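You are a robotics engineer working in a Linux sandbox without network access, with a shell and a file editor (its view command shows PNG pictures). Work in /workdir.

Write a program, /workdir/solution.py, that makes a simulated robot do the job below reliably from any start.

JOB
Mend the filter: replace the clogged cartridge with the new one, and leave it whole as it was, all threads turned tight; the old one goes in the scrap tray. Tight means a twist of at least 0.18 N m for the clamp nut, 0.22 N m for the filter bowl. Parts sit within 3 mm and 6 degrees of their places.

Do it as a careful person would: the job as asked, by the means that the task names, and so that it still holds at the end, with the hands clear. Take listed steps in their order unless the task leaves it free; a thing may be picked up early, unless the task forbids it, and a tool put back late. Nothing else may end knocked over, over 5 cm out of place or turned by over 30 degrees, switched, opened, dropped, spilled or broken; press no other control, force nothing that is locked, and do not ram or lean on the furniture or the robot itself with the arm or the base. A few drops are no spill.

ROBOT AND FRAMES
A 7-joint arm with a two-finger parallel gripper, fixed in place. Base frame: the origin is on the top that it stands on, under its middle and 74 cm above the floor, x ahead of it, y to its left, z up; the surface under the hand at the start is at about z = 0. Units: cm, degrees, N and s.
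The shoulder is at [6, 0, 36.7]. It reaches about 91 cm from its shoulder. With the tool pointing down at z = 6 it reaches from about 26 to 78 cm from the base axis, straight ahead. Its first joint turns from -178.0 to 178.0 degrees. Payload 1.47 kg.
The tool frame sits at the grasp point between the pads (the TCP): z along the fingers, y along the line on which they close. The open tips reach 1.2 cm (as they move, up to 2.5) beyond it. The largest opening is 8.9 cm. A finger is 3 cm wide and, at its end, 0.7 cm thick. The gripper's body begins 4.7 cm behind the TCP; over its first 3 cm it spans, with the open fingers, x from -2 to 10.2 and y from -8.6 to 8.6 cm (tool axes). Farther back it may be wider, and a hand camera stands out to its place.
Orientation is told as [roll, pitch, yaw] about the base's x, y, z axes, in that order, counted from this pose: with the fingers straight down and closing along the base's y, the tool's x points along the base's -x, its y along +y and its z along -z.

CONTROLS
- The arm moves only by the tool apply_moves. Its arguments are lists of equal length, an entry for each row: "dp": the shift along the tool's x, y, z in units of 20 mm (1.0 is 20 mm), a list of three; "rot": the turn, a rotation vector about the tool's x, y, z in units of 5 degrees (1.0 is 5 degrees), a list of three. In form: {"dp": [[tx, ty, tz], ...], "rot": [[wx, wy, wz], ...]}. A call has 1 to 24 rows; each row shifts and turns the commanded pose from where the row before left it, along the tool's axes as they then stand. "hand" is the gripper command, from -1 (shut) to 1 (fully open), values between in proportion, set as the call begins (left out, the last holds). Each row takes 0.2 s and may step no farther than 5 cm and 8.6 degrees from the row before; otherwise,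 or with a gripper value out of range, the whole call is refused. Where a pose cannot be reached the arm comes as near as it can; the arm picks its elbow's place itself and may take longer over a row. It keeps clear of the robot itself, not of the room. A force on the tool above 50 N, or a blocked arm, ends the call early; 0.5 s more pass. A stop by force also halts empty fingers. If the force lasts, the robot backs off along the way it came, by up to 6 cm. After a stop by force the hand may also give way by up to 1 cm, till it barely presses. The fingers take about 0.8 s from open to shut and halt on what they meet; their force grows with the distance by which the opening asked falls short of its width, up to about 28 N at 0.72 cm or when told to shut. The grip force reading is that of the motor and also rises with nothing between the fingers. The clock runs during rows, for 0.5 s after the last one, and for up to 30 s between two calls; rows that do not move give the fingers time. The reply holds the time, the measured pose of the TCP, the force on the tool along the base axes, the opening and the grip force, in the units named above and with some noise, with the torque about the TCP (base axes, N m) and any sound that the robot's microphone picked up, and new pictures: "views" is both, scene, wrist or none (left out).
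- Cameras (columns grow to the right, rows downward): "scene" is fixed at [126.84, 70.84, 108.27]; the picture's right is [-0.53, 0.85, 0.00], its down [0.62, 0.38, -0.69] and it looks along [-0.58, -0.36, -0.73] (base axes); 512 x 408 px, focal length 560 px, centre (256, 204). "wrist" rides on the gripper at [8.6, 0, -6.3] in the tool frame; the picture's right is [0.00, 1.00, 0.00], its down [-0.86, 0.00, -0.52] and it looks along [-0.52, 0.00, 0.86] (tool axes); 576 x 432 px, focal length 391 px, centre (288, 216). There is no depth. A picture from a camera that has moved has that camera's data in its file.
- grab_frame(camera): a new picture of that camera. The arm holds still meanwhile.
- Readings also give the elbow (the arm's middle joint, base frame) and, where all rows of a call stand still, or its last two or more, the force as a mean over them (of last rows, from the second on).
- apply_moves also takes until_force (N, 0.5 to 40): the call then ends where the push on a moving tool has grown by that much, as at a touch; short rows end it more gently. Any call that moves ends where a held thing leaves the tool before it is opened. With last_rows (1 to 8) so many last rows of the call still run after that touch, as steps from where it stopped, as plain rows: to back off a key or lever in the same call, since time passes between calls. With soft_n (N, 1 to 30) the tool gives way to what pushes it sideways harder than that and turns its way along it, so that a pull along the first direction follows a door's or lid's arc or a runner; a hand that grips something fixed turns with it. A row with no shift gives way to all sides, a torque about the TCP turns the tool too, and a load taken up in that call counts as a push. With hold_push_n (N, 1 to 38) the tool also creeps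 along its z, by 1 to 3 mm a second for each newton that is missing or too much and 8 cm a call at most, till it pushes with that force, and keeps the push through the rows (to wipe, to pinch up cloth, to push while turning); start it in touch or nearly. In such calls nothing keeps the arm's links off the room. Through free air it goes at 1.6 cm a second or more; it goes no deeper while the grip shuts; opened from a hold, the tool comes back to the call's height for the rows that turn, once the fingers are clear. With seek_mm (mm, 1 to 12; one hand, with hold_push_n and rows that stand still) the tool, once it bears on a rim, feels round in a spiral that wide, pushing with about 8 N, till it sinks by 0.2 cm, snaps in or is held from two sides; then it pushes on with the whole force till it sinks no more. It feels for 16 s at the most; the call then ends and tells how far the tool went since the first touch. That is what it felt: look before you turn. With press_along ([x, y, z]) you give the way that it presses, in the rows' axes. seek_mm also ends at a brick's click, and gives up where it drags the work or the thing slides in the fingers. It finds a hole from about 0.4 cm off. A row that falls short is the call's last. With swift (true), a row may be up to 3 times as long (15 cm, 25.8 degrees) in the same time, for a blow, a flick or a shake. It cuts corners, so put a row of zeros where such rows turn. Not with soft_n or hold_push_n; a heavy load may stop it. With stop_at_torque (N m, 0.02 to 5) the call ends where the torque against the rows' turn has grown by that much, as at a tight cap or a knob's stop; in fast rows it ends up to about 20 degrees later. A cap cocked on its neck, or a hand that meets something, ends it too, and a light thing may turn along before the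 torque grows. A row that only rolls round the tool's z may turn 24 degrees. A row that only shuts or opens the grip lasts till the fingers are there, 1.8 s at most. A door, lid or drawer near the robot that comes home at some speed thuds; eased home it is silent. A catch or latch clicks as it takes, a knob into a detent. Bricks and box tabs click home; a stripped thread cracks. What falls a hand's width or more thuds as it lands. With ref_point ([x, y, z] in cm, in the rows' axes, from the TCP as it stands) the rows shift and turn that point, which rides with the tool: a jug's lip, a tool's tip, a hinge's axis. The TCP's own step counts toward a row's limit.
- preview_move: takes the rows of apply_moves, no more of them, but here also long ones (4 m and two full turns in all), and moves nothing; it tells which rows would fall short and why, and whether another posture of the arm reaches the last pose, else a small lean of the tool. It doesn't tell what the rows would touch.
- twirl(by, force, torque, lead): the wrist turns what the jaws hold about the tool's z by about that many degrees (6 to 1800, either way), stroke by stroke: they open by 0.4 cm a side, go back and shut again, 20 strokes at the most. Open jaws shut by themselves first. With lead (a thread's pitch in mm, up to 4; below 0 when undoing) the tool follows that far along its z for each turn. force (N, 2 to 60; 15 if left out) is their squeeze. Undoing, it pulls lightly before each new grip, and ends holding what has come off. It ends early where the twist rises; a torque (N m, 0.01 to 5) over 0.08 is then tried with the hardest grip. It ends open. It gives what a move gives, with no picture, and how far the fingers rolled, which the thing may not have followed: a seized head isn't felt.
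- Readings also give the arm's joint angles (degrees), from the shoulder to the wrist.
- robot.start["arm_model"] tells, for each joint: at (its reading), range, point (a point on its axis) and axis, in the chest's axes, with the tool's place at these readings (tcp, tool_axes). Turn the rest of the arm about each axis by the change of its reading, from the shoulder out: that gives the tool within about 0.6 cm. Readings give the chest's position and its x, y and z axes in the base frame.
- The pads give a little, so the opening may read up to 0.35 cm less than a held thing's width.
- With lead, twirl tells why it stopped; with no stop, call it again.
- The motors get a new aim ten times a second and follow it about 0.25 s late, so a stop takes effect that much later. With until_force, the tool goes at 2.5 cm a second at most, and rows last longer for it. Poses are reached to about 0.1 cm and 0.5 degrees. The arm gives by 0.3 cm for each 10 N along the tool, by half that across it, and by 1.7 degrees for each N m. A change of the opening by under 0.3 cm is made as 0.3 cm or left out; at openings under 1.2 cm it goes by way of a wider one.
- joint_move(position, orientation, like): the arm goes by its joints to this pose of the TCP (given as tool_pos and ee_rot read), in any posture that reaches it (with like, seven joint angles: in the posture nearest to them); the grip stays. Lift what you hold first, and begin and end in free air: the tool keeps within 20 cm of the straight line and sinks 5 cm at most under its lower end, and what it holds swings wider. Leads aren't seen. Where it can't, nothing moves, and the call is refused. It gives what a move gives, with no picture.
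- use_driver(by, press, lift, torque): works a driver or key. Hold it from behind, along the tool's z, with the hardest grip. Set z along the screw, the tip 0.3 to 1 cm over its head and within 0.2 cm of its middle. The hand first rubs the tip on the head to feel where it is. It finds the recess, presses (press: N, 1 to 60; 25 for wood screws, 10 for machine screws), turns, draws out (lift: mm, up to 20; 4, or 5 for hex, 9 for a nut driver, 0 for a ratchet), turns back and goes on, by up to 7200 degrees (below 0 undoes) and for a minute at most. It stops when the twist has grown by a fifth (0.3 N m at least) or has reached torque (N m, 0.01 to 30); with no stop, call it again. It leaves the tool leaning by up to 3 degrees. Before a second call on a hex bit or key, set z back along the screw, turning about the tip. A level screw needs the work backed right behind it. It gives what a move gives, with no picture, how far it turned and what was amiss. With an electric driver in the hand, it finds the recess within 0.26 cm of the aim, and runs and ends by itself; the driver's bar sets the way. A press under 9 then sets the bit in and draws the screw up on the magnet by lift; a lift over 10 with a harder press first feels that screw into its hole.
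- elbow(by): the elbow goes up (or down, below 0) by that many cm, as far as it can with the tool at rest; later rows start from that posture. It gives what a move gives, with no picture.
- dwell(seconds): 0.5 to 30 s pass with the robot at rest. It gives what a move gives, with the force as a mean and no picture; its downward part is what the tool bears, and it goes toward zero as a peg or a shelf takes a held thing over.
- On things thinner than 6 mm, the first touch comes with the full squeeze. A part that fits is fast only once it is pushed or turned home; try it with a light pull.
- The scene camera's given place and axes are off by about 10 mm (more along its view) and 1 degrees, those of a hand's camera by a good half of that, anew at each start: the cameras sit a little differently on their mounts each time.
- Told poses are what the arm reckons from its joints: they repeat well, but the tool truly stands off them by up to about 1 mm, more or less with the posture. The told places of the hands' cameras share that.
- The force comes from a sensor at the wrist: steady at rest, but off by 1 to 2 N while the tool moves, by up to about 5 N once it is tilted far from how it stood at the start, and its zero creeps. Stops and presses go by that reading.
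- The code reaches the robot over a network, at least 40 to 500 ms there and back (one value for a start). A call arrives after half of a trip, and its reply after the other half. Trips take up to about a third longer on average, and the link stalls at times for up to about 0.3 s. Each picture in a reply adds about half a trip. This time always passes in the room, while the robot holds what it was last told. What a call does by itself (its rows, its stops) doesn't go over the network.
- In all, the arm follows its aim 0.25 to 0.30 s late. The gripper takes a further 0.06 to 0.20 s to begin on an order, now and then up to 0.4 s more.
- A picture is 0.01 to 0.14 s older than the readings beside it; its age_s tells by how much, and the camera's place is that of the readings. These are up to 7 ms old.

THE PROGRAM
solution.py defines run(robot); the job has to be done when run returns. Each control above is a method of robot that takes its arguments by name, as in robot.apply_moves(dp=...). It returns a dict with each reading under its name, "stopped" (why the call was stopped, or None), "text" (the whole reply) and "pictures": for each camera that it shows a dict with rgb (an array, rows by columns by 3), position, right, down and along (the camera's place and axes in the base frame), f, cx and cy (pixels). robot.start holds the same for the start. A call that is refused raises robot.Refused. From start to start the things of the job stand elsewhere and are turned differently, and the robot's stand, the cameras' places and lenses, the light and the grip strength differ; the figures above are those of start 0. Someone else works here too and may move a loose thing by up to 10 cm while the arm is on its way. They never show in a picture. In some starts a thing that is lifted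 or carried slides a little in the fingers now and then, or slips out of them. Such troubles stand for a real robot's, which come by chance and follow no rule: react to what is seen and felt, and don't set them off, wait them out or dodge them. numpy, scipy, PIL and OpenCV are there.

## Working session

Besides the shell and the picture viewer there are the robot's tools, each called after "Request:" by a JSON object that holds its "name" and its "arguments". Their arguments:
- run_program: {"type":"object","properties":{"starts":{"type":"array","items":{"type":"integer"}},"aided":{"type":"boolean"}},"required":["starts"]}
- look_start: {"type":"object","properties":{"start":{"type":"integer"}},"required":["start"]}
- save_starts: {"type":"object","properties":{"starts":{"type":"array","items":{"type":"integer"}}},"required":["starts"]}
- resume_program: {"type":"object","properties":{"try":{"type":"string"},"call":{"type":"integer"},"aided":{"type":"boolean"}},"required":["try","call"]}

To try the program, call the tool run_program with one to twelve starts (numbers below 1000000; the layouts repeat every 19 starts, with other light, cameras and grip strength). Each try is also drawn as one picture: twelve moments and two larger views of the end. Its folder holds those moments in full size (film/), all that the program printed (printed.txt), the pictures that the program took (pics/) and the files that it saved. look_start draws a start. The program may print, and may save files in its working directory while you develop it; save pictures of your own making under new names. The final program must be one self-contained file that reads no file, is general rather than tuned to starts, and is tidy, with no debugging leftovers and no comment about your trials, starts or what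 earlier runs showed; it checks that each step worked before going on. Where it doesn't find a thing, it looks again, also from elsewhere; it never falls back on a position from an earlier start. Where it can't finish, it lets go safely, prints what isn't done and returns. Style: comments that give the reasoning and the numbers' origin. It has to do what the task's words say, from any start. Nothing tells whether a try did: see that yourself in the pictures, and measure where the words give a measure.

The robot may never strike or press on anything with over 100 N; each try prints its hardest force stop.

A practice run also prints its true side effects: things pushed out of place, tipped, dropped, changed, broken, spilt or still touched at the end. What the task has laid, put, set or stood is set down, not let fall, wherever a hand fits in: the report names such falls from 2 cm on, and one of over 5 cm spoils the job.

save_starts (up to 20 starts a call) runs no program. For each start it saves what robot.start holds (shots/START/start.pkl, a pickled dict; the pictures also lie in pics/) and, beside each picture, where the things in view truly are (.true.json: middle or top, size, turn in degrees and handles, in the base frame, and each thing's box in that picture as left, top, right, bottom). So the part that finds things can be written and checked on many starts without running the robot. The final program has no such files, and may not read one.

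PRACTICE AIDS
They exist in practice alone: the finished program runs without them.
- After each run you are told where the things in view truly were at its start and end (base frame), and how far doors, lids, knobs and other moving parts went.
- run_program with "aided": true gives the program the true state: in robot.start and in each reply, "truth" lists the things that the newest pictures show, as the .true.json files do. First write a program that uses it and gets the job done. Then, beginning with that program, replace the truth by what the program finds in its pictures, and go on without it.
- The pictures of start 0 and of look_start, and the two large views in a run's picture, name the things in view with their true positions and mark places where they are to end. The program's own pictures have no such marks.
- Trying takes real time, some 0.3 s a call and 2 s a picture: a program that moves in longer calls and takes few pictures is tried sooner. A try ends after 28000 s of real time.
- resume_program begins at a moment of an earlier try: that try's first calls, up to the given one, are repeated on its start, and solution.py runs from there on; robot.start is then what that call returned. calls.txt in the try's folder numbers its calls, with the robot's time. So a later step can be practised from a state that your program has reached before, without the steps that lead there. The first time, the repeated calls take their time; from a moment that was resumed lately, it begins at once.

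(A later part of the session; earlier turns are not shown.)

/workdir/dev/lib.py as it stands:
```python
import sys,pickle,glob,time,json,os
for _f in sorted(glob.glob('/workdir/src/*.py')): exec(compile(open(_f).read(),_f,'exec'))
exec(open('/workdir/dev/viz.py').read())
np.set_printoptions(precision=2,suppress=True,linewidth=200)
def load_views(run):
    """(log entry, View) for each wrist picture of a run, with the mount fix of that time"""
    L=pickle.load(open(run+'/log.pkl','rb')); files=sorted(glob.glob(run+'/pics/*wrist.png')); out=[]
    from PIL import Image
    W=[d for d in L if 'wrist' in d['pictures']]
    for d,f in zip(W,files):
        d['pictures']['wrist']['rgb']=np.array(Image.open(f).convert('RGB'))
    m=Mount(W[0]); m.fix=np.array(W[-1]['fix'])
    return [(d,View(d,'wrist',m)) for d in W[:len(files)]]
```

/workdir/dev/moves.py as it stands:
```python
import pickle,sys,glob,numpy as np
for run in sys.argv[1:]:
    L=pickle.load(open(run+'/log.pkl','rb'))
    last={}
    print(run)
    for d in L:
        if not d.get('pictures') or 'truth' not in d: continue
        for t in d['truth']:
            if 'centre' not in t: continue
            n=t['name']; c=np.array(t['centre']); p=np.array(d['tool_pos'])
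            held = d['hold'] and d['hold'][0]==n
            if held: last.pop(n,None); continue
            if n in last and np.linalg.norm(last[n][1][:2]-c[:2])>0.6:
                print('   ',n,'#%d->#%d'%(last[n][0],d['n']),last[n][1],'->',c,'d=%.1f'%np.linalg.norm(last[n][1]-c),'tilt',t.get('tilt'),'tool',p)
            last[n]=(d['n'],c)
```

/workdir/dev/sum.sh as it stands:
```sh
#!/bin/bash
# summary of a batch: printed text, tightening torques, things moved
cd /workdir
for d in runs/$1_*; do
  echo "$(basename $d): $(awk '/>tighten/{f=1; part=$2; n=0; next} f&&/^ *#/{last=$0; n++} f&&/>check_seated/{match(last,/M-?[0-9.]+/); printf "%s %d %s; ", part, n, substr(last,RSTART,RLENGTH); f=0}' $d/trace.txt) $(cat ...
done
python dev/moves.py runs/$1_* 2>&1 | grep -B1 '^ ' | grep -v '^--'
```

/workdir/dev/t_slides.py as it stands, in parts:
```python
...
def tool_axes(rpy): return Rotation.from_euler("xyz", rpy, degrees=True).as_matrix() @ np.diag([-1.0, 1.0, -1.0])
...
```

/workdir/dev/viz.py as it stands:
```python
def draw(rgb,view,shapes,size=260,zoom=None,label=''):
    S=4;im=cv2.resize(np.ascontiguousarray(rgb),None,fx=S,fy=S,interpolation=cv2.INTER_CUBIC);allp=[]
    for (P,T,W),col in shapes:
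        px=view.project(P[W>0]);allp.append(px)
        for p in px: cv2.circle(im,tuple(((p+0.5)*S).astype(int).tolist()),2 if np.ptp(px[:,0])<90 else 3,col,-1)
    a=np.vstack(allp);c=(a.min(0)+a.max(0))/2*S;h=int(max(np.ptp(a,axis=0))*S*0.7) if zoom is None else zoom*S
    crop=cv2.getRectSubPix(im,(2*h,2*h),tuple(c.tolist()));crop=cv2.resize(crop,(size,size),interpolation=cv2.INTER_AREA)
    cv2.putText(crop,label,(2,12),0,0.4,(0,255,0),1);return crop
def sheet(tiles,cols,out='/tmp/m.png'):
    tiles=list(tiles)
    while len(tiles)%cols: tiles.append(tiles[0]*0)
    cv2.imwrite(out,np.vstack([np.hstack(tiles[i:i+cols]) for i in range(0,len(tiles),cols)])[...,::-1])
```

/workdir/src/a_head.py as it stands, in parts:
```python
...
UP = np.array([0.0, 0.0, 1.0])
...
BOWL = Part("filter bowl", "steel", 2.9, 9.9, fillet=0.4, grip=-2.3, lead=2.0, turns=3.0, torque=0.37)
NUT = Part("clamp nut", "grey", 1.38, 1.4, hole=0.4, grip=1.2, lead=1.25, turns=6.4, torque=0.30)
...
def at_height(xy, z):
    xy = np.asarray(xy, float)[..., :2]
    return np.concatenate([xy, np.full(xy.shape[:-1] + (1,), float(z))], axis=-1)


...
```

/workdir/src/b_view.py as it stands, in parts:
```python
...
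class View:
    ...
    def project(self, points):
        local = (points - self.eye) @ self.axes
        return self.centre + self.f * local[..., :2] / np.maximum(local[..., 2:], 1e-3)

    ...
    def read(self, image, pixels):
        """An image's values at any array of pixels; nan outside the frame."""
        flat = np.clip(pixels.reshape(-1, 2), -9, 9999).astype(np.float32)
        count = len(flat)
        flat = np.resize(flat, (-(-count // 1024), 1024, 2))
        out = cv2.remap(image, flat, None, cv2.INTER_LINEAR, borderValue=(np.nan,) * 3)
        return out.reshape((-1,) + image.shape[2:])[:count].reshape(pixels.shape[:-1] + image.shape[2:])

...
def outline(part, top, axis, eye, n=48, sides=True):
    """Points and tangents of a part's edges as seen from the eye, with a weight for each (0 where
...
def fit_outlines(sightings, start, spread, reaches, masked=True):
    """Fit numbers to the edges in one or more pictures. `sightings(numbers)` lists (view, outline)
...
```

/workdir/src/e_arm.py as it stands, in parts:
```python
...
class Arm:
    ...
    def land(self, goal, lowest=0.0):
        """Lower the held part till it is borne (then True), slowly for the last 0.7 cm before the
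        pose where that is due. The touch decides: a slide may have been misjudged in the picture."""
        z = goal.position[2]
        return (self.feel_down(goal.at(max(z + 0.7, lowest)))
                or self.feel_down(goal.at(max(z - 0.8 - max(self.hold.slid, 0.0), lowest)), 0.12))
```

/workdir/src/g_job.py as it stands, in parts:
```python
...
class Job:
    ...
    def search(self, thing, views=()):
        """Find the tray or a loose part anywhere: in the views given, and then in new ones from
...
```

Request:
{"name": "run_program", "arguments": {"starts": [41,46,50,51,52,53,54,55,56,57,58,59], "aided": true}}

```text
start 41: the program ran to its end; ended at 946 s after 397 calls; force stops 0; side effects: none; picture: runs/024_start41/film.png
truly, at the start (base frame, cm): new cartridge middle [69.2, 22.5, 1.2], turned 72.0 degrees; filter bowl middle [55.0, 29.5, 8.4], turned 180.0 degrees; scrap top [22.5, 18.6, 0.4], turned -147.0 degrees; scrap tray middle [22.5, 18.6, 1.1], turned -147.0 degrees
truly, at the end (base frame, cm): filter bowl middle [55.0, 29.5, 8.4], turned -92.0 degrees; clogged cartridge middle [22.5, 18.5, 1.6], turned -177.0 degrees; scrap top [22.5, 18.6, 0.4], turned -147.0 degrees; leaflet middle [63.8, 3.1, 13.3], turned -173.0 degrees

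start 46: the program ran to its end; ended at 1019 s after 390 calls; force stops 0; side effects: none; picture: runs/024_start46/film.png
truly, at the start (base frame, cm): new cartridge middle [64.4, 34.3, 1.2], turned -83.0 degrees; filter bowl middle [55.0, 24.5, 8.4], turned 180.0 degrees; scrap top [20.8, 25.5, 0.4], turned 149.0 degrees; scrap tray middle [20.8, 25.5, 1.1], turned 149.0 degrees; leaflet middle [57.6, -6.2, 13.3], turned 177.0 degrees
truly, at the end (base frame, cm): filter bowl middle [55.0, 24.5, 8.4], turned -94.0 degrees; clogged cartridge middle [20.8, 25.5, 1.6], turned -162.0 degrees; scrap top [20.8, 25.5, 0.4], turned 149.0 degrees; leaflet middle [57.6, -6.2, 13.3], turned 177.0 degrees

start 50: the program ran to its end; ended at 866 s after 397 calls; force stops 0; side effects: none; picture: runs/024_start50/film.png
truly, at the start (base frame, cm): new cartridge middle [43.6, 58.2, 1.2], turned 56.0 degrees; filter bowl middle [25.1, 52.7, 8.4], turned -135.0 degrees; scrap top [6.9, 45.2, 0.4], turned -102.0 degrees; leaflet middle [46.9, 25.7, 13.3], turned -125.0 degrees
truly, at the end (base frame, cm): filter bowl middle [25.1, 52.7, 8.4], turned -47.0 degrees; clogged cartridge middle [7.1, 45.1, 1.6], turned -116.0 degrees; scrap top [6.9, 45.2, 0.4], turned -102.0 degrees; scrap tray middle [6.9, 45.2, 1.1], turned -102.0 degrees; leaflet middle [46.9, 25.7, 13.3], turned -125.0 degrees

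start 51: the program ran to its end; ended at 965 s after 420 calls; force stops 0; side effects: none; picture: runs/024_start51/film.png
truly, at the start (base frame, cm): new cartridge middle [72.4, 40.5, 1.2], turned -79.0 degrees; filter bowl middle [55.0, 29.5, 8.4], turned 180.0 degrees; scrap top [37.2, 36.4, 0.4], turned -143.0 degrees; leaflet middle [54.5, 4.2, 13.3], turned 167.0 degrees; scrap tray middle [37.2, 36.4, 1.1], turned -143.0 degrees
truly, at the end (base frame, cm): filter bowl middle [55.0, 29.5, 8.4], turned -92.0 degrees; clogged cartridge middle [37.3, 36.5, 1.6], turned 153.0 degrees; scrap top [37.2, 36.4, 0.4], turned -143.0 degrees; leaflet middle [54.5, 4.2, 13.3], turned 167.0 degrees; scrap tray middle [37.2, 36.4, 1.1], turned -143.0 degrees

start 52: the program ran to its end; ended at 1020 s after 470 calls; force stops 0; side effects: none; picture: runs/024_start52/film.png
truly, at the start (base frame, cm): new cartridge middle [24.0, 33.7, 1.2], turned 99.0 degrees; filter bowl middle [14.5, 40.0, 8.4], turned 90.0 degrees; scrap top [24.3, 68.5, 0.4], turned 61.0 degrees; leaflet middle [-13.1, 52.4, 13.3], turned 87.0 degrees
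truly, at the end (base frame, cm): filter bowl middle [14.5, 40.0, 8.4], turned 82.0 degrees; clogged cartridge middle [23.6, 66.7, 1.6], turned 88.0 degrees; scrap top [24.3, 68.5, 0.4], turned 61.0 degrees; leaflet middle [-13.1, 52.4, 13.3], turned 87.0 degrees; scrap tray middle [24.3, 68.5, 1.1], turned 61.0 degrees
Trying again: the filter bowl does not catch on its thread

start 53: the program ran to its end; ended at 975 s after 428 calls; force stops 0; side effects: none; picture: runs/024_start53/film.png
truly, at the start (base frame, cm): new cartridge middle [11.0, -57.1, 1.2], turned 119.0 degrees; filter bowl middle [19.5, -50.0, 8.4], turned 90.0 degrees; scrap top [15.4, -17.5, 0.4], turned 115.0 degrees; scrap tray middle [15.4, -17.5, 1.1], turned 115.0 degrees; leaflet middle [-7.9, -39.8, 13.3], turned 81.0 degrees
truly, at the end (base frame, cm): filter bowl middle [19.5, -50.0, 8.4], turned 168.0 degrees; clogged cartridge middle [16.4, -19.4, 1.6], turned 148.0 degrees; scrap top [15.4, -17.5, 0.4], turned 115.0 degrees; leaflet middle [-7.9, -39.8, 13.3], turned 81.0 degrees; scrap tray middle [15.4, -17.5, 1.1], turned 115.0 degrees
Trying again: the clamp nut does not catch on its thread

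start 54: the program ran to its end; ended at 907 s after 387 calls; force stops 0; side effects: none; picture: runs/024_start54/film.png
truly, at the start (base frame, cm): new cartridge middle [63.1, 11.5, 1.2], turned -119.0 degrees; filter bowl middle [50.0, 19.5, 8.4], turned 180.0 degrees; scrap top [31.4, 20.6, 0.4], turned 168.0 degrees; leaflet middle [53.2, -8.0, 13.3], turned -168.0 degrees; scrap tray middle [31.4, 20.6, 1.1], turned 168.0 degrees
truly, at the end (base frame, cm): filter bowl middle [50.0, 19.5, 8.4], turned -92.0 degrees; clogged cartridge middle [31.3, 20.8, 1.6], turned 150.0 degrees; scrap top [31.4, 20.6, 0.4], turned 168.0 degrees; leaflet middle [53.2, -8.0, 13.3], turned -168.0 degrees; scrap tray middle [31.4, 20.6, 1.1], turned 168.0 degrees

start 55: the program ran to its end; ended at 873 s after 382 calls; force stops 0; side effects: none; picture: runs/024_start55/film.png
truly, at the start (base frame, cm): new cartridge middle [52.6, 12.4, 1.2], turned 50.0 degrees; filter bowl middle [45.0, 24.5, 8.4], turned 180.0 degrees; scrap top [25.6, 32.6, 0.4], turned -176.0 degrees; leaflet middle [46.0, -9.5, 13.3], turned 177.0 degrees; scrap tray middle [25.6, 32.6, 1.1], turned -176.0 degrees
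truly, at the end (base frame, cm): filter bowl middle [45.0, 24.5, 8.4], turned -92.0 degrees; clogged cartridge middle [25.7, 32.7, 1.6], turned -153.0 degrees; scrap top [25.6, 32.6, 0.4], turned -176.0 degrees; scrap tray middle [25.6, 32.6, 1.1], turned -176.0 degrees; leaflet middle [46.0, -9.5, 13.3], turned 177.0 degrees

start 56: the program ran to its end; ended at 946 s after 402 calls; force stops 0; side effects: none; picture: runs/024_start56/film.png
truly, at the start (base frame, cm): new cartridge middle [64.2, 40.3, 1.2], turned -175.0 degrees; filter bowl middle [45.0, 29.5, 8.4], turned 180.0 degrees; scrap top [9.9, 30.0, 0.4], turned 154.0 degrees; scrap tray middle [9.9, 30.0, 1.1], turned 154.0 degrees; leaflet middle [53.3, 2.9, 13.3], turned -168.0 degrees
truly, at the end (base frame, cm): filter bowl middle [45.0, 29.5, 8.4], turned -94.0 degrees; clogged cartridge middle [10.2, 30.2, 1.6], turned -115.0 degrees; scrap top [9.9, 30.0, 0.4], turned 154.0 degrees; leaflet middle [53.3, 2.9, 13.3], turned -168.0 degrees

start 57: the program ran to its end; ended at 1012 s after 425 calls; force stops 0; side effects: none; picture: runs/024_start57/film.png
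truly, at the start (base frame, cm): new cartridge middle [73.0, 33.3, 1.2], turned 83.0 degrees; filter bowl middle [55.0, 29.5, 8.4], turned 180.0 degrees; scrap top [21.7, 28.1, 0.4], turned -176.0 degrees; scrap tray middle [21.7, 28.1, 1.1], turned -176.0 degrees
truly, at the end (base frame, cm): filter bowl middle [55.0, 29.5, 8.4], turned -92.0 degrees; clogged cartridge middle [21.8, 28.0, 1.6], turned 105.0 degrees; scrap top [21.7, 28.1, 0.4], turned -176.0 degrees; leaflet middle [63.1, -1.5, 13.3], turned 162.0 degrees; scrap tray middle [21.7, 28.1, 1.1], turned -176.0 degrees

start 58: the program ran to its end; ended at 1019 s after 429 calls; force stops 0; side effects: none; picture: runs/024_start58/film.png
truly, at the start (base frame, cm): new cartridge middle [41.7, -69.3, 1.2], turned 47.0 degrees; filter bowl middle [29.5, -45.0, 8.4], turned 90.0 degrees; scrap top [36.6, -11.2, 0.4], turned 98.0 degrees; scrap tray middle [36.6, -11.2, 1.1], turned 98.0 degrees
truly, at the end (base frame, cm): filter bowl middle [29.5, -45.0, 8.4], turned -24.0 degrees; clogged cartridge middle [36.3, -11.3, 1.6], turned -171.0 degrees; scrap top [36.6, -11.2, 0.4], turned 98.0 degrees; leaflet middle [3.3, -44.2, 13.3], turned 77.0 degrees

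start 59: the program ran to its end; ended at 885 s after 396 calls; force stops 0; side effects: none; picture: runs/024_start59/film.png
truly, at the start (base frame, cm): new cartridge middle [-0.4, -23.7, 1.2], turned -162.0 degrees; filter bowl middle [35.0, -29.5, 8.4], turned 0.0 degrees; scrap top [70.5, -26.3, 0.4], turned -1.0 degrees; leaflet middle [47.2, 3.0, 13.3], turned -16.0 degrees
truly, at the end (base frame, cm): filter bowl middle [35.0, -29.5, 8.4], turned 86.0 degrees; clogged cartridge middle [69.9, -25.9, 1.6], turned -22.0 degrees; scrap top [70.5, -26.3, 0.4], turned -1.0 degrees; leaflet middle [47.2, 3.0, 13.3], turned -16.0 degrees
```

```bash
cd /workdir && dev/sum.sh 024 | cut -c1-200; for r in 024_start58 023_start39; do echo == $r; n=$(grep -n ">screw_on  13.30" runs/$r/trace.txt | tail -1 | cut -d: -f1); sed -n "$n,\$p" runs/$r/trace.txt | grep -v "T \(new\|carbon\|mineral\|clamp\)" | cut -c1-215 | head -42; done
```

```text
024_start41: nut 4 M0.39; bowl 2 M0.42;   0 thuds
024_start46: nut 2 M0.34; bowl 2 M0.40;   0 thuds
024_start50: nut 2 M0.33; bowl 3 M0.38;   0 thuds
024_start51: nut 5 M0.31; bowl 3 M0.37;   0 thuds
024_start52: nut 5 M0.37; bowl 2 M0.40;  Trying again: the filter bowl does not catch on its thread| 0 thuds
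024_start53: nut 5 M0.30; bowl 5 M0.39;  Trying again: the clamp nut does not catch on its thread| 0 thuds
024_start54: nut 2 M0.32; bowl 3 M0.38;   0 thuds
024_start55: nut 4 M0.41; bowl 3 M0.41;   0 thuds
024_start56: nut 3 M0.30; bowl 4 M0.38;   0 thuds
024_start57: nut 3 M0.29; bowl 4 M0.38;   0 thuds
024_start58: nut 2 M0.36; bowl 3 M0.38;   0 thuds
024_start59: nut 7 M0.30; bowl 4 M0.40;   0 thuds
== 024_start58
>screw_on  13.30
  >start_thread  13.30
    >line_up  13.70 -135.00
      #398 20  t884 p[29.50 -45.12 22.93] r[-0.10 0.20] J7 -137 w5.68 g27 F[0.50 -0.10 -0.80] M-0.01  
      #399 1 views=wrist t885 p[29.47 -45.11 22.96] r[-0.10 0.20] J7 -137 w5.68 g27 F[0.20 -0.40 -0.50] M0.00  
         T filter c[29.40 -45.20 19.90] tilt 0 z[15.00 24.90] inhand [-0.10 -0.04 -1.89]
      =find_in_hand(H(bowl [0.04 0.00 -2.19] 0.0)) [H(bowl [0.04 0.00 -2.14] 0.0) 0.84]
      #400 2  t887 p[29.47 -45.05 21.35] r[0.00 0.10] J7 -138 w5.68 g27 F[0.30 -0.60 -0.50] M0.00  
    #401 18 until_force=5 t891 p[29.44 -45.07 12.37] r[0.00 0.20] J7 -140 w5.68 g27 F[0.10 -0.40 -0.50] M0.00  
    #402 13 until_force=5 t893 p[29.54 -44.95 12.01] r[0.00 0.20] J7 -140 w5.68 g27 F[2.10 1.30 1.00] M0.02 STOP stopped in row 5: the force on the tool changed by as much as was aske 
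    #403 10 until_force=5 t894 p[29.54 -44.95 12.01] r[0.00 0.20] J7 -140 w5.68 g27 F[2.00 1.40 1.00] M0.00 STOP stopped in row 3: the force on the tool changed by as much as was aske 
    #404 3 hold_push_n=6 seek_mm=3 t912 p[29.24 -45.03 12.03] r[1.80 -1.00] J7 -138 w5.68 g28 F[4.40 -2.80 5.50] M-0.03  the tool went since the first touch: [-0.31, -0.09, 0.03]
    #405 20 hold_push_n=5 t916 p[29.46 -44.91 12.01] r[-0.90 -1.40] J7 104 w5.68 g28 F[8.40 -5.20 4.00] M0.03  
    #406 10 until_force=9 t918 p[29.46 -44.92 12.03] r[-0.50 -1.50] J7 104 w5.68 g27 F[1.30 0.00 0.40] M-0.01 STOP stopped in row 5: the force on the tool changed by as much as was aske 
  #407 3 hand=0.66 t920 p[29.45 -44.92 12.03] r[-0.50 -1.50] J7 104 w7.31 g0 F[0.00 -0.30 0.40] M-0.01  
  #408 10  t923 p[29.50 -44.95 12.06] r[-0.70 1.40] J7 -19 w7.31 g0 F[0.10 -0.10 0.50] M-0.01  
  #409 1  t924 p[29.43 -45.05 11.46] r[-0.10 0.30] J7 -18 w7.34 g0 F[-0.10 -0.30 0.40] M0.00  
  #410 twirl by=900 force=30 torque=0.25 lead=2.00 t978 p[29.60 -45.11 10.99] r[0.50 0.50] J7 147 w7.17 g0 F[0.00 -0.40 0.50] M0.00  fingers rolled: 900.0
  #411 3 hand=0.66 t979 p[29.60 -45.12 11.00] r[0.50 0.50] J7 147 w7.48 g0 F[-0.10 -0.40 0.50] M-0.01  
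  #412 13  t982 p[29.64 -45.16 11.00] r[-0.10 -0.20] J7 -14 w7.48 g0 F[0.10 -0.40 0.30] M-0.01  
  #413 1  t983 p[29.38 -45.04 11.06] r[-0.10 -0.20] J7 -13 w7.48 g0 F[0.10 -0.50 0.30] M-0.01  
  #414 1  t984 p[29.47 -44.93 10.94] r[-0.20 0.20] J7 -14 w7.48 g0 F[-0.20 -0.50 0.30] M-0.01  
  #415 1  t985 p[29.44 -45.10 11.00] r[-0.10 -0.30] J7 -13 w7.48 g0 F[0.00 -0.10 0.10] M0.00  
  #416 3 hand=0.66 t987 p[29.45 -45.09 10.98] r[-0.10 -0.30] J7 -13 w7.48 g0 F[0.10 -0.10 0.30] M-0.01  
  #417 twirl by=900 force=30 torque=0.25 lead=2.00 t1002 p[29.55 -44.95 10.99] r[0.00 0.00] J7 26 w7.21 g0 F[-0.10 -0.30 0.40] M-0.01 STOP the twist at the wrist rose to the torque asked for fingers rolled: 87.0
  #418 3 hand=0.66 t1004 p[29.55 -44.94 10.99] r[0.00 0.00] J7 26 w7.21 g0 F[0.10 -0.30 0.30] M-0.01  
  #419 3  t1005 p[29.59 -44.92 10.98] r[0.10 -0.10] J7 -13 w7.21 g0 F[0.00 -0.30 0.50] M-0.01  
  #420 1  t1006 p[29.41 -45.04 10.97] r[0.10 -0.10] J7 -13 w7.21 g0 F[-0.10 -0.30 0.60] M-0.01  
  >tighten  bowl
    >shut_on  bowl [29.45 -45.03 13.30]
      #421 3 hand=-1.00 t1008 p[29.52 -44.99 11.02] r[0.00 -0.10] J7 -13 w5.81 g28 F[1.80 1.30 0.90] M0.22  
    #422 1  t1008 p[29.52 -44.99 11.02] r[0.00 -0.10] J7 -12 w5.81 g28 F[2.00 1.30 0.70] M0.35  
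    #423 1  t1009 p[29.52 -44.99 11.02] r[0.00 -0.10] J7 -10 w5.81 g27 F[2.10 1.50 0.70] M0.38  
  >check_seated  bowl 13.30
    #424 3 hand=0.96 t1011 p[29.43 -45.04 11.01] r[0.00 -0.10] J7 -10 w8.70 g0 F[-0.10 -0.20 0.30] M-0.01  
    #425 5  t1013 p[29.38 -45.02 18.02] r[0.00 0.00] J7 -6 w8.70 g0 F[-0.20 -0.20 0.20] M-0.01  
    #426 1  t1014 p[29.44 -45.13 17.96] r[0.00 -0.10] J7 -6 w8.70 g0 F[-0.30 -0.20 0.50] M-0.02  
    #427 1 views=wrist t1015 p[29.45 -45.14 17.97] r[0.00 -0.10] J7 -6 w8.70 g0 F[-0.30 -0.20 0.60] M-0.02  
       T filter c[29.50 -45.00 8.40] tilt 0 z[3.40 13.30] inhand [-0.10 -0.10 4.62]
    =find_on_rod(bowl) [29.47 -45.06 13.30]
>withdraw 
  #428 3 hand=1.00 t1016 p[29.45 -45.14 17.97] r[0.00 -0.10] J7 -6 w8.70 g0 F[-0.30 -0.20 0.50] M-0.01  
== 023_start39
>screw_on  13.30
  >start_thread  13.30
    >line_up  13.70 -135.00
      #389 20  t880 p[29.46 -45.03 22.76] r[0.10 0.40] J7 -138 w5.71 g28 F[0.80 0.20 -0.20] M0.00  
      #390 1 views=wrist t881 p[29.44 -45.02 22.75] r[0.10 0.40] J7 -138 w5.71 g28 F[0.80 -0.20 -0.10] M0.00  
         T filter c[29.50 -45.00 20.00] tilt 0 z[15.10 25.00] inhand [0.05 0.06 -2.20]
      =find_in_hand(H(bowl [-0.02 -0.00 -2.27] 0.0)) [H(bowl [-0.04 -0.00 -2.22] -0.3) 0.79]
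      #391 1  t882 p[29.51 -45.02 21.33] r[0.10 -0.40] J7 -137 w5.71 g27 F[0.60 -0.30 -0.20] M0.00  
      #392 1  t884 p[29.37 -44.97 21.30] r[-0.30 0.00] J7 -137 w5.71 g28 F[0.60 -0.40 -0.20] M0.01  
      #393 1  t884 p[29.52 -45.03 21.37] r[0.10 0.40] J7 -138 w5.71 g28 F[0.90 -0.20 -0.30] M0.00  
    #394 19 until_force=5 t889 p[29.58 -44.95 12.23] r[0.10 0.40] J7 -140 w5.71 g27 F[0.60 -0.30 0.00] M0.01  
    #395 12 until_force=5 t891 p[29.48 -45.03 11.68] r[0.10 0.40] J7 -140 w5.71 g28 F[0.10 -0.10 1.20] M-0.03 STOP stopped in row 8: the force on the tool changed by as much as was aske 
    #396 8 until_force=5 t893 p[29.48 -45.03 11.68] r[0.10 0.40] J7 -140 w5.71 g28 F[0.40 -0.40 1.20] M-0.01 STOP stopped in row 4: the force on the tool changed by as much as was aske 
    #397 20 hold_push_n=5 t898 p[29.51 -45.01 11.52] r[0.10 -0.20] J7 102 w5.71 g28 F[0.50 1.00 3.60] M0.05  
    #398 10 until_force=9 t900 p[29.51 -45.01 11.52] r[0.10 -0.20] J7 102 w5.71 g28 F[0.90 -0.20 0.60] M-0.03 STOP stopped in row 7: the force on the tool changed by as much as was aske 
  #399 3 hand=0.66 t902 p[29.52 -45.01 11.51] r[-0.20 0.20] J7 102 w7.36 g0 F[0.60 -0.10 0.70] M0.01  
  #400 10  t904 p[29.52 -45.04 11.52] r[0.20 -0.20] J7 -18 w7.36 g0 F[0.80 -0.40 0.70] M0.00  
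  #401 1  t905 p[29.53 -45.03 11.51] r[0.20 -0.20] J7 -17 w7.36 g0 F[0.70 -0.30 0.80] M0.00  
  #402 1  t906 p[29.45 -45.00 11.38] r[-0.50 0.10] J7 -18 w7.36 g0 F[0.40 -0.20 0.60] M0.01  
  #403 1  t907 p[29.43 -45.03 11.52] r[0.00 0.10] J7 -18 w7.36 g0 F[0.70 -0.30 0.50] M0.00  
  #404 twirl by=900 force=30 torque=0.25 lead=2.00 t969 p[29.48 -45.00 11.19] r[0.20 0.20] J7 8 w7.19 g0 F[0.70 -0.10 1.00] M0.00 STOP the twist at the wrist rose to the torque asked for fingers rolled: 786.0
  #405 3 hand=0.66 t970 p[29.48 -45.00 11.19] r[0.20 0.20] J7 8 w7.19 g0 F[0.80 -0.20 0.90] M0.00  
  #406 4  t972 p[29.50 -45.02 11.07] r[0.00 0.20] J7 -14 w7.52 g0 F[0.80 -0.10 1.00] M0.00  
  >tighten  bowl
    >shut_on  bowl [29.46 -45.01 13.31]
      #407 3 hand=-1.00 t974 p[29.51 -45.01 11.09] r[0.00 0.20] J7 -14 w5.78 g28 F[0.90 0.00 1.40] M0.00  
    #408 1  t975 p[29.51 -45.01 11.09] r[0.00 0.20] J7 -12 w5.78 g27 F[0.20 -0.30 1.00] M0.36  
    #409 1  t976 p[29.51 -45.01 11.09] r[0.00 0.20] J7 -11 w5.78 g28 F[0.30 -0.40 0.90] M0.38  
  >check_seated  bowl 13.30
    #410 3 hand=0.96 t978 p[29.51 -45.01 11.09] r[0.00 0.20] J7 -10 w8.68 g0 F[0.70 -0.40 1.00] M0.00  
    #411 5  t979 p[29.46 -44.99 18.01] r[0.00 0.30] J7 -6 w8.68 g0 F[0.50 0.00 0.90] M0.00  
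    #412 1  t980 p[29.47 -45.04 17.93] r[0.00 -0.30] J7 -6 w8.68 g0 F[0.60 -0.10 0.90] M0.00  
    #413 1 views=wrist t981 p[29.48 -45.05 17.96] r[0.00 -0.20] J7 -6 w8.68 g0 F[0.70 0.00 1.00] M0.01  
       T filter c[29.50 -45.00 8.40] tilt 0 z[3.40 13.30] inhand [-0.02 -0.04 4.61]
    =find_on_rod(bowl) [29.44 -44.97 13.28]
>withdraw 
  #414 3 hand=1.00 t983 p[29.48 -45.05 17.95] r[0.00 -0.20] J7 -6 w8.68 g0 F[0.70 -0.20 0.90] M0.00  
  #415 9  t985 p[29.48 -45.07 30.06] r[0.00 -0.10] J7 -0 w8.68 g0 F[0.70 -0.30 1.20] M0.00  
```

```bash
cd /workdir && for r in 024_start52:13.30 024_start53:12.70; do echo == $r; f=runs/${r%:*}/trace.txt; n=$(grep -n ">screw_on  ${r#*:}" $f | head -1 | cut -d: -f1); m=$(grep -n "!! screw_on" $f | head -1 | cut -d: -f1);  sed -n "$((n-4)),$((m+8))p" $f | grep -v "T \(new\|carbon\|mineral\)" | sed 's/STOP stopped in \(row [0-9]*\).*/STOP \1/' | cut -c1-215 ; done
```

```text
== 024_start52:13.30
       T filter c[6.50 54.50 5.00] tilt 0 z[0.00 9.90] inhand [0.29 0.02 -2.46]
    >shut_on  bowl [6.24 54.40 9.90]
      #403 3 hand=-1.00 t834 p[6.25 54.38 7.50] r[-0.30 0.10] J7 78 w5.80 g27 F[0.30 -0.20 0.20] M0.02  
    #404 3  t835 p[6.21 54.40 10.50] r[0.40 -0.10] J7 77 w5.80 g28 F[-0.30 -0.20 -1.50] M0.02  
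>screw_on  13.30
  >start_thread  13.30
    >line_up  13.70 -135.00
      #405 24  t841 p[13.24 42.64 23.27] r[0.10 0.20] J7 -86 w5.80 g27 F[0.20 0.10 -0.80] M0.03  
      #406 5  t842 p[14.36 39.85 22.67] r[0.00 0.20] J7 -112 w5.80 g27 F[-0.10 0.10 -1.00] M0.03  
      #407 1 views=wrist t843 p[14.33 39.88 22.69] r[-0.10 0.20] J7 -112 w5.80 g27 F[0.00 0.10 -1.10] M0.02  
         T filter c[14.30 39.80 18.00] tilt 1 z[12.90 23.00] inhand [0.07 -0.05 -0.26]
      =find_in_hand(H(bowl [0.01 -0.00 -2.40] 0.0)) [H(bowl [0.01 0.00 -2.11] 0.0) 0.50]
      #408 1  t844 p[14.37 39.91 21.48] r[0.20 -0.30] J7 -112 w5.80 g27 F[0.30 -0.20 -1.20] M0.03  
      #409 1  t845 p[14.39 39.92 21.46] r[-0.10 0.20] J7 -112 w5.80 g28 F[0.30 -0.10 -0.60] M0.03  
    #410 18 until_force=5 t849 p[14.58 39.95 13.72] r[-0.10 0.00] J7 -105 w5.77 g27 F[2.90 0.10 0.90] M0.05 STOP row 18
    #411 9 until_force=5 t850 p[14.58 39.95 13.72] r[-0.10 0.00] J7 -105 w5.77 g27 F[3.10 0.30 0.70] M0.03 STOP row 3
    #412 3 hold_push_n=6 seek_mm=3 t857 p[14.59 39.95 13.72] r[-0.10 0.30] J7 -106 w5.77 g27 F[0.40 0.60 0.70] M0.01 STOP row 3
    !! start_thread Mishap('the filter bowl does not catch on its thread')
  !! screw_on Mishap('the filter bowl does not catch on its thread')
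>recover  bowl 13.30
  >lift_clear 
    #413 10  t860 p[14.57 39.91 23.54] r[-0.10 0.20] J7 -114 w5.77 g27 F[0.10 0.10 -0.90] M0.03  
    #414 1 views=wrist t860 p[14.57 39.91 23.54] r[-0.10 0.20] J7 -114 w5.77 g27 F[0.10 0.10 -0.90] M0.02  
       T filter c[14.60 40.00 18.80] tilt 0 z[13.90 23.80] inhand [-0.07 0.06 -0.21]
== 024_start53:12.70
       T clamp c[30.00 -60.00 0.70] tilt 0 z[0.00 1.40] inhand [-0.04 -0.08 1.22]
    >shut_on  nut [29.96 -60.06 1.40]
      #324 3 hand=-1.00 t608 p[29.94 -60.07 2.62] r[0.00 0.00] J7 26 w2.74 g28 F[0.20 -0.20 0.70] M0.01  
    #325 3  t609 p[29.95 -60.00 5.61] r[0.00 0.00] J7 26 w2.74 g28 F[0.30 -0.30 0.20] M0.00  
>screw_on  12.70
  >start_thread  12.70
    >line_up  13.45 -135.00
      #326 21  t614 p[19.49 -50.10 17.56] r[-0.10 -0.20] J7 -95 w2.70 g28 F[0.20 -0.40 0.30] M0.01  
      #327 1 views=wrist t615 p[19.51 -50.11 17.58] r[-0.10 -0.20] J7 -95 w2.70 g28 F[0.20 -0.30 0.30] M0.01  
         T clamp c[19.50 -50.20 16.20] tilt 0 z[15.50 16.90] inhand [-0.08 0.04 0.68]
      =find_in_hand(H(nut [0.00 -0.00 1.22] 0.0)) [H(nut [0.00 0.00 1.55] 0.0) 0.48]
      #328 1  t616 p[19.46 -49.97 16.43] r[-0.10 -0.20] J7 -95 w2.70 g27 F[-0.10 -0.20 0.30] M0.00  
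    #329 2 until_force=5 t617 p[19.41 -49.95 15.72] r[0.20 0.20] J7 -95 w2.70 g28 F[0.00 -0.30 0.20] M0.00  
    #330 16 until_force=5 t621 p[19.49 -49.95 14.13] r[0.00 -0.10] J7 -94 w2.70 g28 F[2.50 0.50 2.80] M0.02  
    !! start_thread Mishap('the clamp nut does not catch on its thread')
  !! screw_on Mishap('the clamp nut does not catch on its thread')
>recover  nut 12.70
  >lift_clear 
    #331 5  t623 p[19.36 -49.98 18.47] r[-0.10 -0.20] J7 -96 w2.70 g27 F[0.00 -0.20 0.20] M0.00  
    #332 1 views=wrist t624 p[19.38 -49.97 18.43] r[-0.10 -0.20] J7 -96 w2.70 g28 F[0.00 -0.20 0.20] M-0.01  
       T clamp c[19.30 -50.00 17.10] tilt 0 z[16.40 17.80] inhand [-0.06 -0.05 0.63]
```

```bash
cd /workdir && cat > /tmp/t3.py <<'EOF'
exec(open('/workdir/dev/lib.py').read())
from PIL import Image
ims=[]
for run,ns in (('024_start52',(407,414)),('024_start58',(399,)),('024_start53',(327,))):
  for d,v in load_views('runs/'+run):
    if d['n'] in ns:
        p={'filter bowl':BOWL,'clamp nut':NUT}[d['hold'][0]]
        t=[t for t in d['truth'] if t['name']==p.name][0]
        top=np.array(t['centre'])+UP*t['size'][2]/2
        ih=v.tool_axes.T@(top-v.tool); top=v.tool+v.tool_axes@np.array([0,0,ih[2]])
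        im=d['pictures']['wrist']['rgb'].copy()
        P,T,W=outline(p,top,UP,v.eye)
        for q,ww in zip(v.project(P),W):
            if ww>0: cv2.circle(im,tuple(int(round(a)) for a in q),1,(0,255,0),-1)
        ims.append(im)
sheet(ims,2,'/tmp/a.png')
EOF
python /tmp/t3.py
```

```text
(no output)
```

View /tmp/a.png

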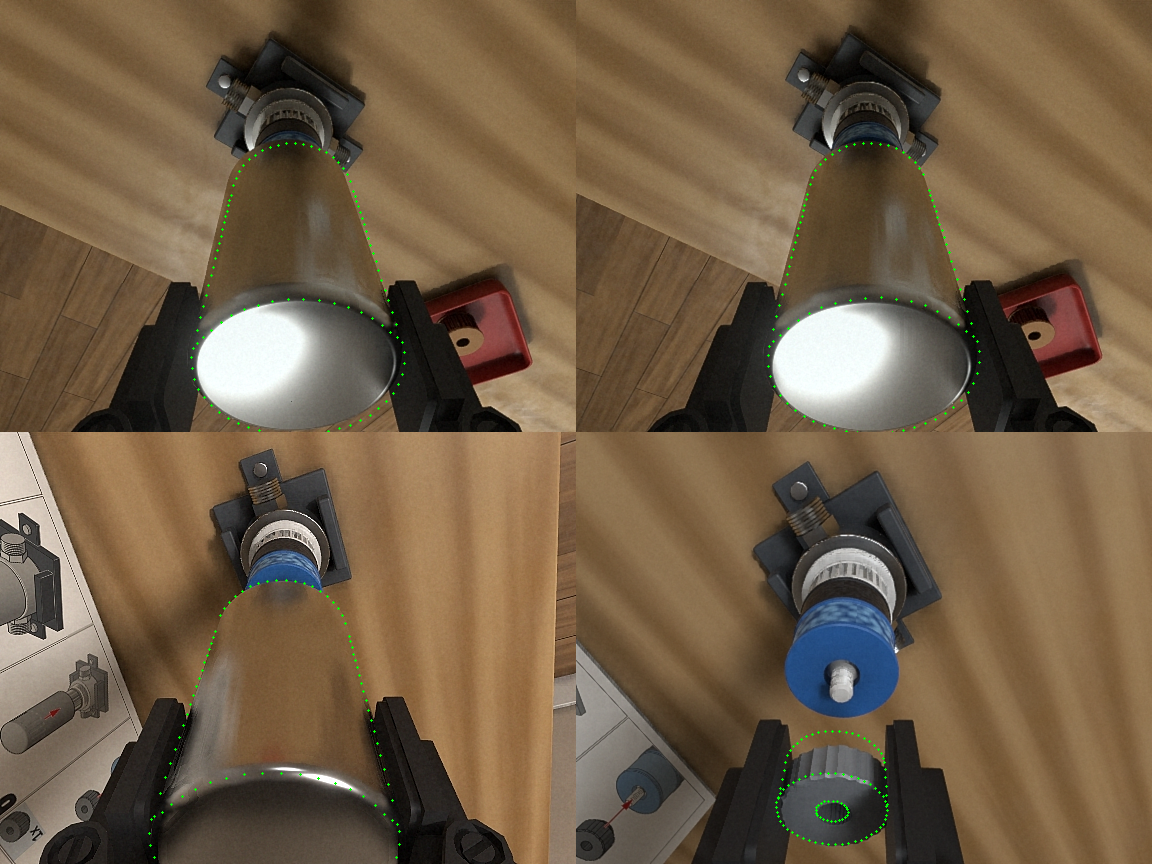

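```bash
cd /workdir && cat > dev/t_land.py <<'EOF'
import re,sys,glob,numpy as np
np.set_printoptions(precision=2,suppress=True,linewidth=220)
out={}
for d in sum((sorted(glob.glob('runs/%s_*'%k)) for k in sys.argv[1:]),[]):
    L=[l.strip() for l in open(d+'/trace.txt')]
    for i,l in enumerate(L):
        if l.startswith(('>start_thread','>slide_on')):
            name={'12.70':'clamp','13.30':'filter'}.get(l.split()[1]); z=float(l.split()[1]); ih=None; seeks=0; turns=0; land=None; T={}
            for m in L[i+1:]:
                if m.startswith(('>check_seated','>recover','>tighten')) or 'twirl' in m or m.startswith('!!'): break
                t=re.match(r'T (\w+) .*inhand \[(.*)\]',m)
                if t: T[t[1]]=np.array(t[2].split(),float)
                t=re.match(r'=find_in_hand\(H\((\w+)',m)
                if t: ih=T.get({'nut':'clamp','bowl':'filter'}.get(t[1],t[1]))
                if 'seek_mm' in m: seeks+=1
                if ' 20 hold_push' in m: turns+=1
                if 'until_force=5' in m and not seeks and not turns: land=(float(re.search(r' p\[\S+ \S+ (\S+)\]',m)[1]),np.array(re.search(r' F\[(.*?)\]',m)[1].split(),float))
            if ih is not None and land: out.setdefault(name or 'cart',[]).append((d[5:],land[0]-ih[2]-z,seeks,turns,np.linalg.norm(land[1][:2])))
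for k,v in out.items():
    a=np.array([x[1] for x in v]); print(k,len(v),'median',np.median(a).round(2),'sorted',np.sort(a)[[0,1,2,-5,-4,-3,-2,-1]])
    for x in v:
        if x[2] or x[3]>1 or abs(x[1]-np.median(a))>0.2: print('   ',x[0],'%.2f seeks %d turns %d side %.1f'%x[1:])
EOF
python dev/t_land.py 021 022 023 024
cat > /tmp/t4.py <<'EOF'
exec(open('/workdir/dev/lib.py').read())
R=[];ims=[]
for run in sorted(glob.glob('runs/024_*'))[:8]:
  for d,v in load_views(run):
    if d['hold'] and d['hold'][0]=='clamp nut' and v.tool[2]>16:
        top=v.tool+v.tool_axes@d['hold'][1]
        best=max((fit_outlines(lambda x:[(v,outline(replace(NUT,height=x[3]),x[:3],UP,v.eye))],(*top,h),(.2,.2,.2,.3),(4,2.5,2),masked=False) for h in (0.8,1.0,1.2,1.4)),key=lambda r:r[1][0])
        R.append((best[0][3],best[1][0],best[0][2]-top[2]))
        if len(ims)<6: ims.append(draw(d['pictures']['wrist']['rgb'],v,[(outline(NUT,top,UP,v.eye),(0,255,0))],size=300))
print(np.array(R).T); sheet(ims,3,'/tmp/a.png')
EOF
python /tmp/t4.py
```

```text
cart 134 median 0.05 sorted [-0.06 -0.06 -0.05  0.98  0.98  0.98  0.99  1.04]
    021_start1 0.96 seeks 0 turns 0 side 0.1
    021_start10 0.98 seeks 0 turns 0 side 0.2
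    021_start11 0.85 seeks 0 turns 0 side 0.2
    021_start12 0.88 seeks 0 turns 0 side 0.2
    021_start14 0.80 seeks 0 turns 0 side 0.4
    021_start16 0.98 seeks 0 turns 0 side 0.1
    021_start17 0.80 seeks 0 turns 0 side 2.8
    021_start18 0.87 seeks 0 turns 0 side 0.9
    021_start2 0.99 seeks 0 turns 0 side 0.4
    021_start5 0.87 seeks 0 turns 0 side 0.2
    021_start6 0.81 seeks 0 turns 0 side 1.4
    022_start0 0.85 seeks 0 turns 0 side 0.8
    022_start1 0.78 seeks 0 turns 0 side 0.3
    022_start11 0.88 seeks 0 turns 0 side 1.0
    022_start13 0.94 seeks 0 turns 0 side 1.4
    022_start15 0.98 seeks 0 turns 0 side 2.4
    022_start21 0.90 seeks 0 turns 0 side 0.9
    022_start24 0.86 seeks 0 turns 0 side 0.6
    022_start3 0.81 seeks 0 turns 0 side 0.1
    022_start4 0.83 seeks 0 turns 0 side 0.4
    022_start7 0.88 seeks 0 turns 0 side 0.7
    022_start8 0.95 seeks 0 turns 0 side 0.9
    022_start9 0.95 seeks 0 turns 0 side 0.3
    023_start38 0.64 seeks 0 turns 0 side 3.8
    023_start39 0.94 seeks 0 turns 0 side 0.6
    023_start40 0.90 seeks 0 turns 0 side 4.1
    023_start42 0.85 seeks 0 turns 0 side 0.3
    023_start43 0.80 seeks 0 turns 0 side 0.7
    023_start44 0.93 seeks 0 turns 0 side 0.5
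    023_start45 0.79 seeks 0 turns 0 side 0.5
    023_start46 0.94 seeks 0 turns 0 side 0.1
    023_start47 0.77 seeks 0 turns 0 side 0.1
    023_start48 0.88 seeks 0 turns 0 side 1.3
    023_start49 0.83 seeks 0 turns 0 side 0.7
    024_start41 0.97 seeks 0 turns 0 side 1.9
    024_start46 0.88 seeks 0 turns 0 side 0.5
    024_start50 0.98 seeks 0 turns 0 side 2.2
    024_start51 0.93 seeks 0 turns 0 side 0.4
    024_start52 0.87 seeks 0 turns 0 side 2.6
    024_start53 1.04 seeks 0 turns 0 side 0.2
    024_start54 0.81 seeks 0 turns 0 side 0.4
    024_start55 0.98 seeks 0 turns 0 side 0.5
    024_start56 0.87 seeks 0 turns 0 side 1.6
    024_start57 0.95 seeks 0 turns 0 side 2.2
    024_start58 0.86 seeks 0 turns 0 side 0.6
    024_start59 0.92 seeks 0 turns 0 side 0.5
clamp 45 median 0.76 sorted [0.64 0.66 0.67 1.01 1.11 1.13 1.14 1.16]
    021_start16 1.13 seeks 1 turns 1 side 0.4
    022_start1 1.11 seeks 1 turns 1 side 0.1
    024_start41 1.01 seeks 1 turns 1 side 1.1
    024_start46 1.14 seeks 1 turns 1 side 0.1
    024_start51 0.98 seeks 0 turns 1 side 1.6
    024_start58 1.16 seeks 1 turns 1 side 0.5
filter 44 median 0.65 sorted [0.56 0.58 0.58 0.69 0.7  0.7  0.71 1.02]
    024_start52 0.68 seeks 1 turns 0 side 3.1
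    024_start52 1.02 seeks 0 turns 1 side 0.4
    024_start58 0.60 seeks 1 turns 1 side 2.4Traceback (most recent call last):
  File "/tmp/t4.py", line 7, in <module>
    best=max((fit_outlines(lambda x:[(v,outline(replace(NUT,height=x[3]),x[:3],UP,v.eye))],(*top,h),(.2,.2,.2,.3),(4,2.5,2),masked=False) for h in (0.8,1.0,1.2,1.4)),key=lambda r:r[1][0])
  File "/tmp/t4.py", line 7, in <genexpr>
    best=max((fit_outlines(lambda x:[(v,outline(replace(NUT,height=x[3]),x[:3],UP,v.eye))],(*top,h),(.2,.2,.2,.3),(4,2.5,2),masked=False) for h in (0.8,1.0,1.2,1.4)),key=lambda r:r[1][0])
              ~~~~~~~~~~~~^^^^^^^^^^^^^^^^^^^^^^^^^^^^^^^^^^^^^^^^^^^^^^^^^^^^^^^^^^^^^^^^^^^^^^^^^^^^^^^^^^^^^^^^^^^^^^^^^^^^^^^^^^^^^^^
  File "/workdir/src/b_view.py", line 192, in fit_outlines
    numbers = least_squares(
              ~~~~~~~~~~~~~^
        lambda v: np.concatenate([pull * np.concatenate(gaps(v)), (v - start) / spread]),
        ^^^^^^^^^^^^^^^^^^^^^^^^^^^^^^^^^^^^^^^^^^^^^^^^^^^^^^^^^^^^^^^^^^^^^^^^^^^^^^^^^
        numbers, method="lm", max_nfev=3 * (len(start) + 1), x_scale=spread).x
        ^^^^^^^^^^^^^^^^^^^^^^^^^^^^^^^^^^^^^^^^^^^^^^^^^^^^^^^^^^^^^^^^^^^^
    return func(*args, **kwargs)
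    result = call_minpack(vector_fun.fun, x0, vector_fun.jac, ftol, xtol, gtol,
                          max_nfev, x_scale, jac_method=jac)
    x, info, status = _minpack._lmder(
                      ~~~~~~~~~~~~~~~^
        fun, jac, xp.astype(x0, x0.dtype), (), full_output, col_deriv,
        ^^^^^^^^^^^^^^^^^^^^^^^^^^^^^^^^^^^^^^^^^^^^^^^^^^^^^^^^^^^^^^
        ftol, xtol, gtol, max_nfev, factor, diag)
        ^^^^^^^^^^^^^^^^^^^^^^^^^^^^^^^^^^^^^^^^^
    self._update_fun()
    ~~~~~~~~~~~~~~~~^^
    self.f = self.fun_wrapped(xp_copy(self.x))
             ~~~~~~~~~~~~~~~~^^^^^^^^^^^^^^^^^
    return np.atleast_1d(self.fun(x))
                         ~~~~~~~~^^^
    return self.f(x, *self.args, **self.kwargs)
           ~~~~~~^^^^^^^^^^^^^^^^^^^^^^^^^^^^^^
  File "/workdir/src/b_view.py", line 193, in <lambda>
    lambda v: np.concatenate([pull * np.concatenate(gaps(v)), (v - start) / spread]),
                                                    ~~~~^^^
  File "/workdir/src/b_view.py", line 183, in gaps
    return [np.sum((view.project(shape[0]) - pixels) * normals, axis=1)
                    ~~~~~~~~~~~~~~~~~~~~~~~^~~~~~~~
ValueError: operands could not be broadcast together with shapes (130,2) (128,2) 
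```

View /tmp/a.png

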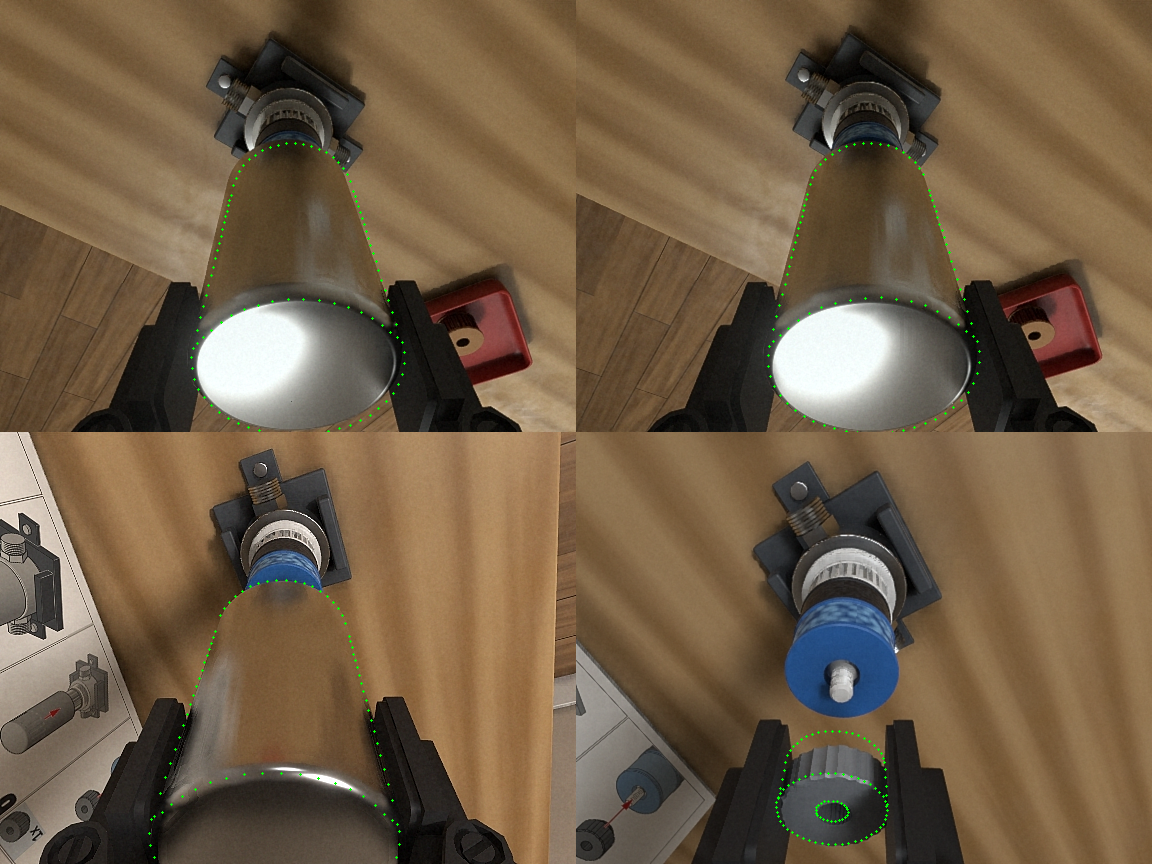

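```bash
cd /workdir && cat > /tmp/t4.py <<'EOF'
exec(open('/workdir/dev/lib.py').read())
R=[];ims=[]
for run in sorted(glob.glob('runs/024_*'))[:6]:
  for d,v in load_views(run):
    if d['hold'] and d['hold'][0]=='clamp nut' and v.tool[2]>16:
        top=v.tool+v.tool_axes@d['hold'][1]
        R.append([fit_outlines(lambda x:[(v,outline(replace(NUT,height=h),x,UP,v.eye))],top,(.2,.2,.2),(4,2.5,2),masked=False)[1][0] for h in (0.7,0.8,0.9,1.0,1.1,1.2,1.4)])
        if len(ims)<6: ims.append(draw(d['pictures']['wrist']['rgb'],v,[(outline(NUT,top,UP,v.eye),(0,255,0))],size=300))
    if not d['hold'] and 6<v.tool[2]<7 and len(ims)<9 and any(t['name']=='clamp nut' and np.linalg.norm(np.array(t['centre'][:2])-v.tool[:2])<1 for t in d['truth']):
        ims.append(draw(d['pictures']['wrist']['rgb'],v,[(outline(NUT,at_height(v.tool,1.4),UP,v.eye),(0,255,0))],size=300))
print(np.array(R).mean(0)); sheet(ims,3,'/tmp/a.png')
EOF
python /tmp/t4.py
```

```text
[0.65 0.66 0.71 0.71 0.64 0.65 0.64]
```

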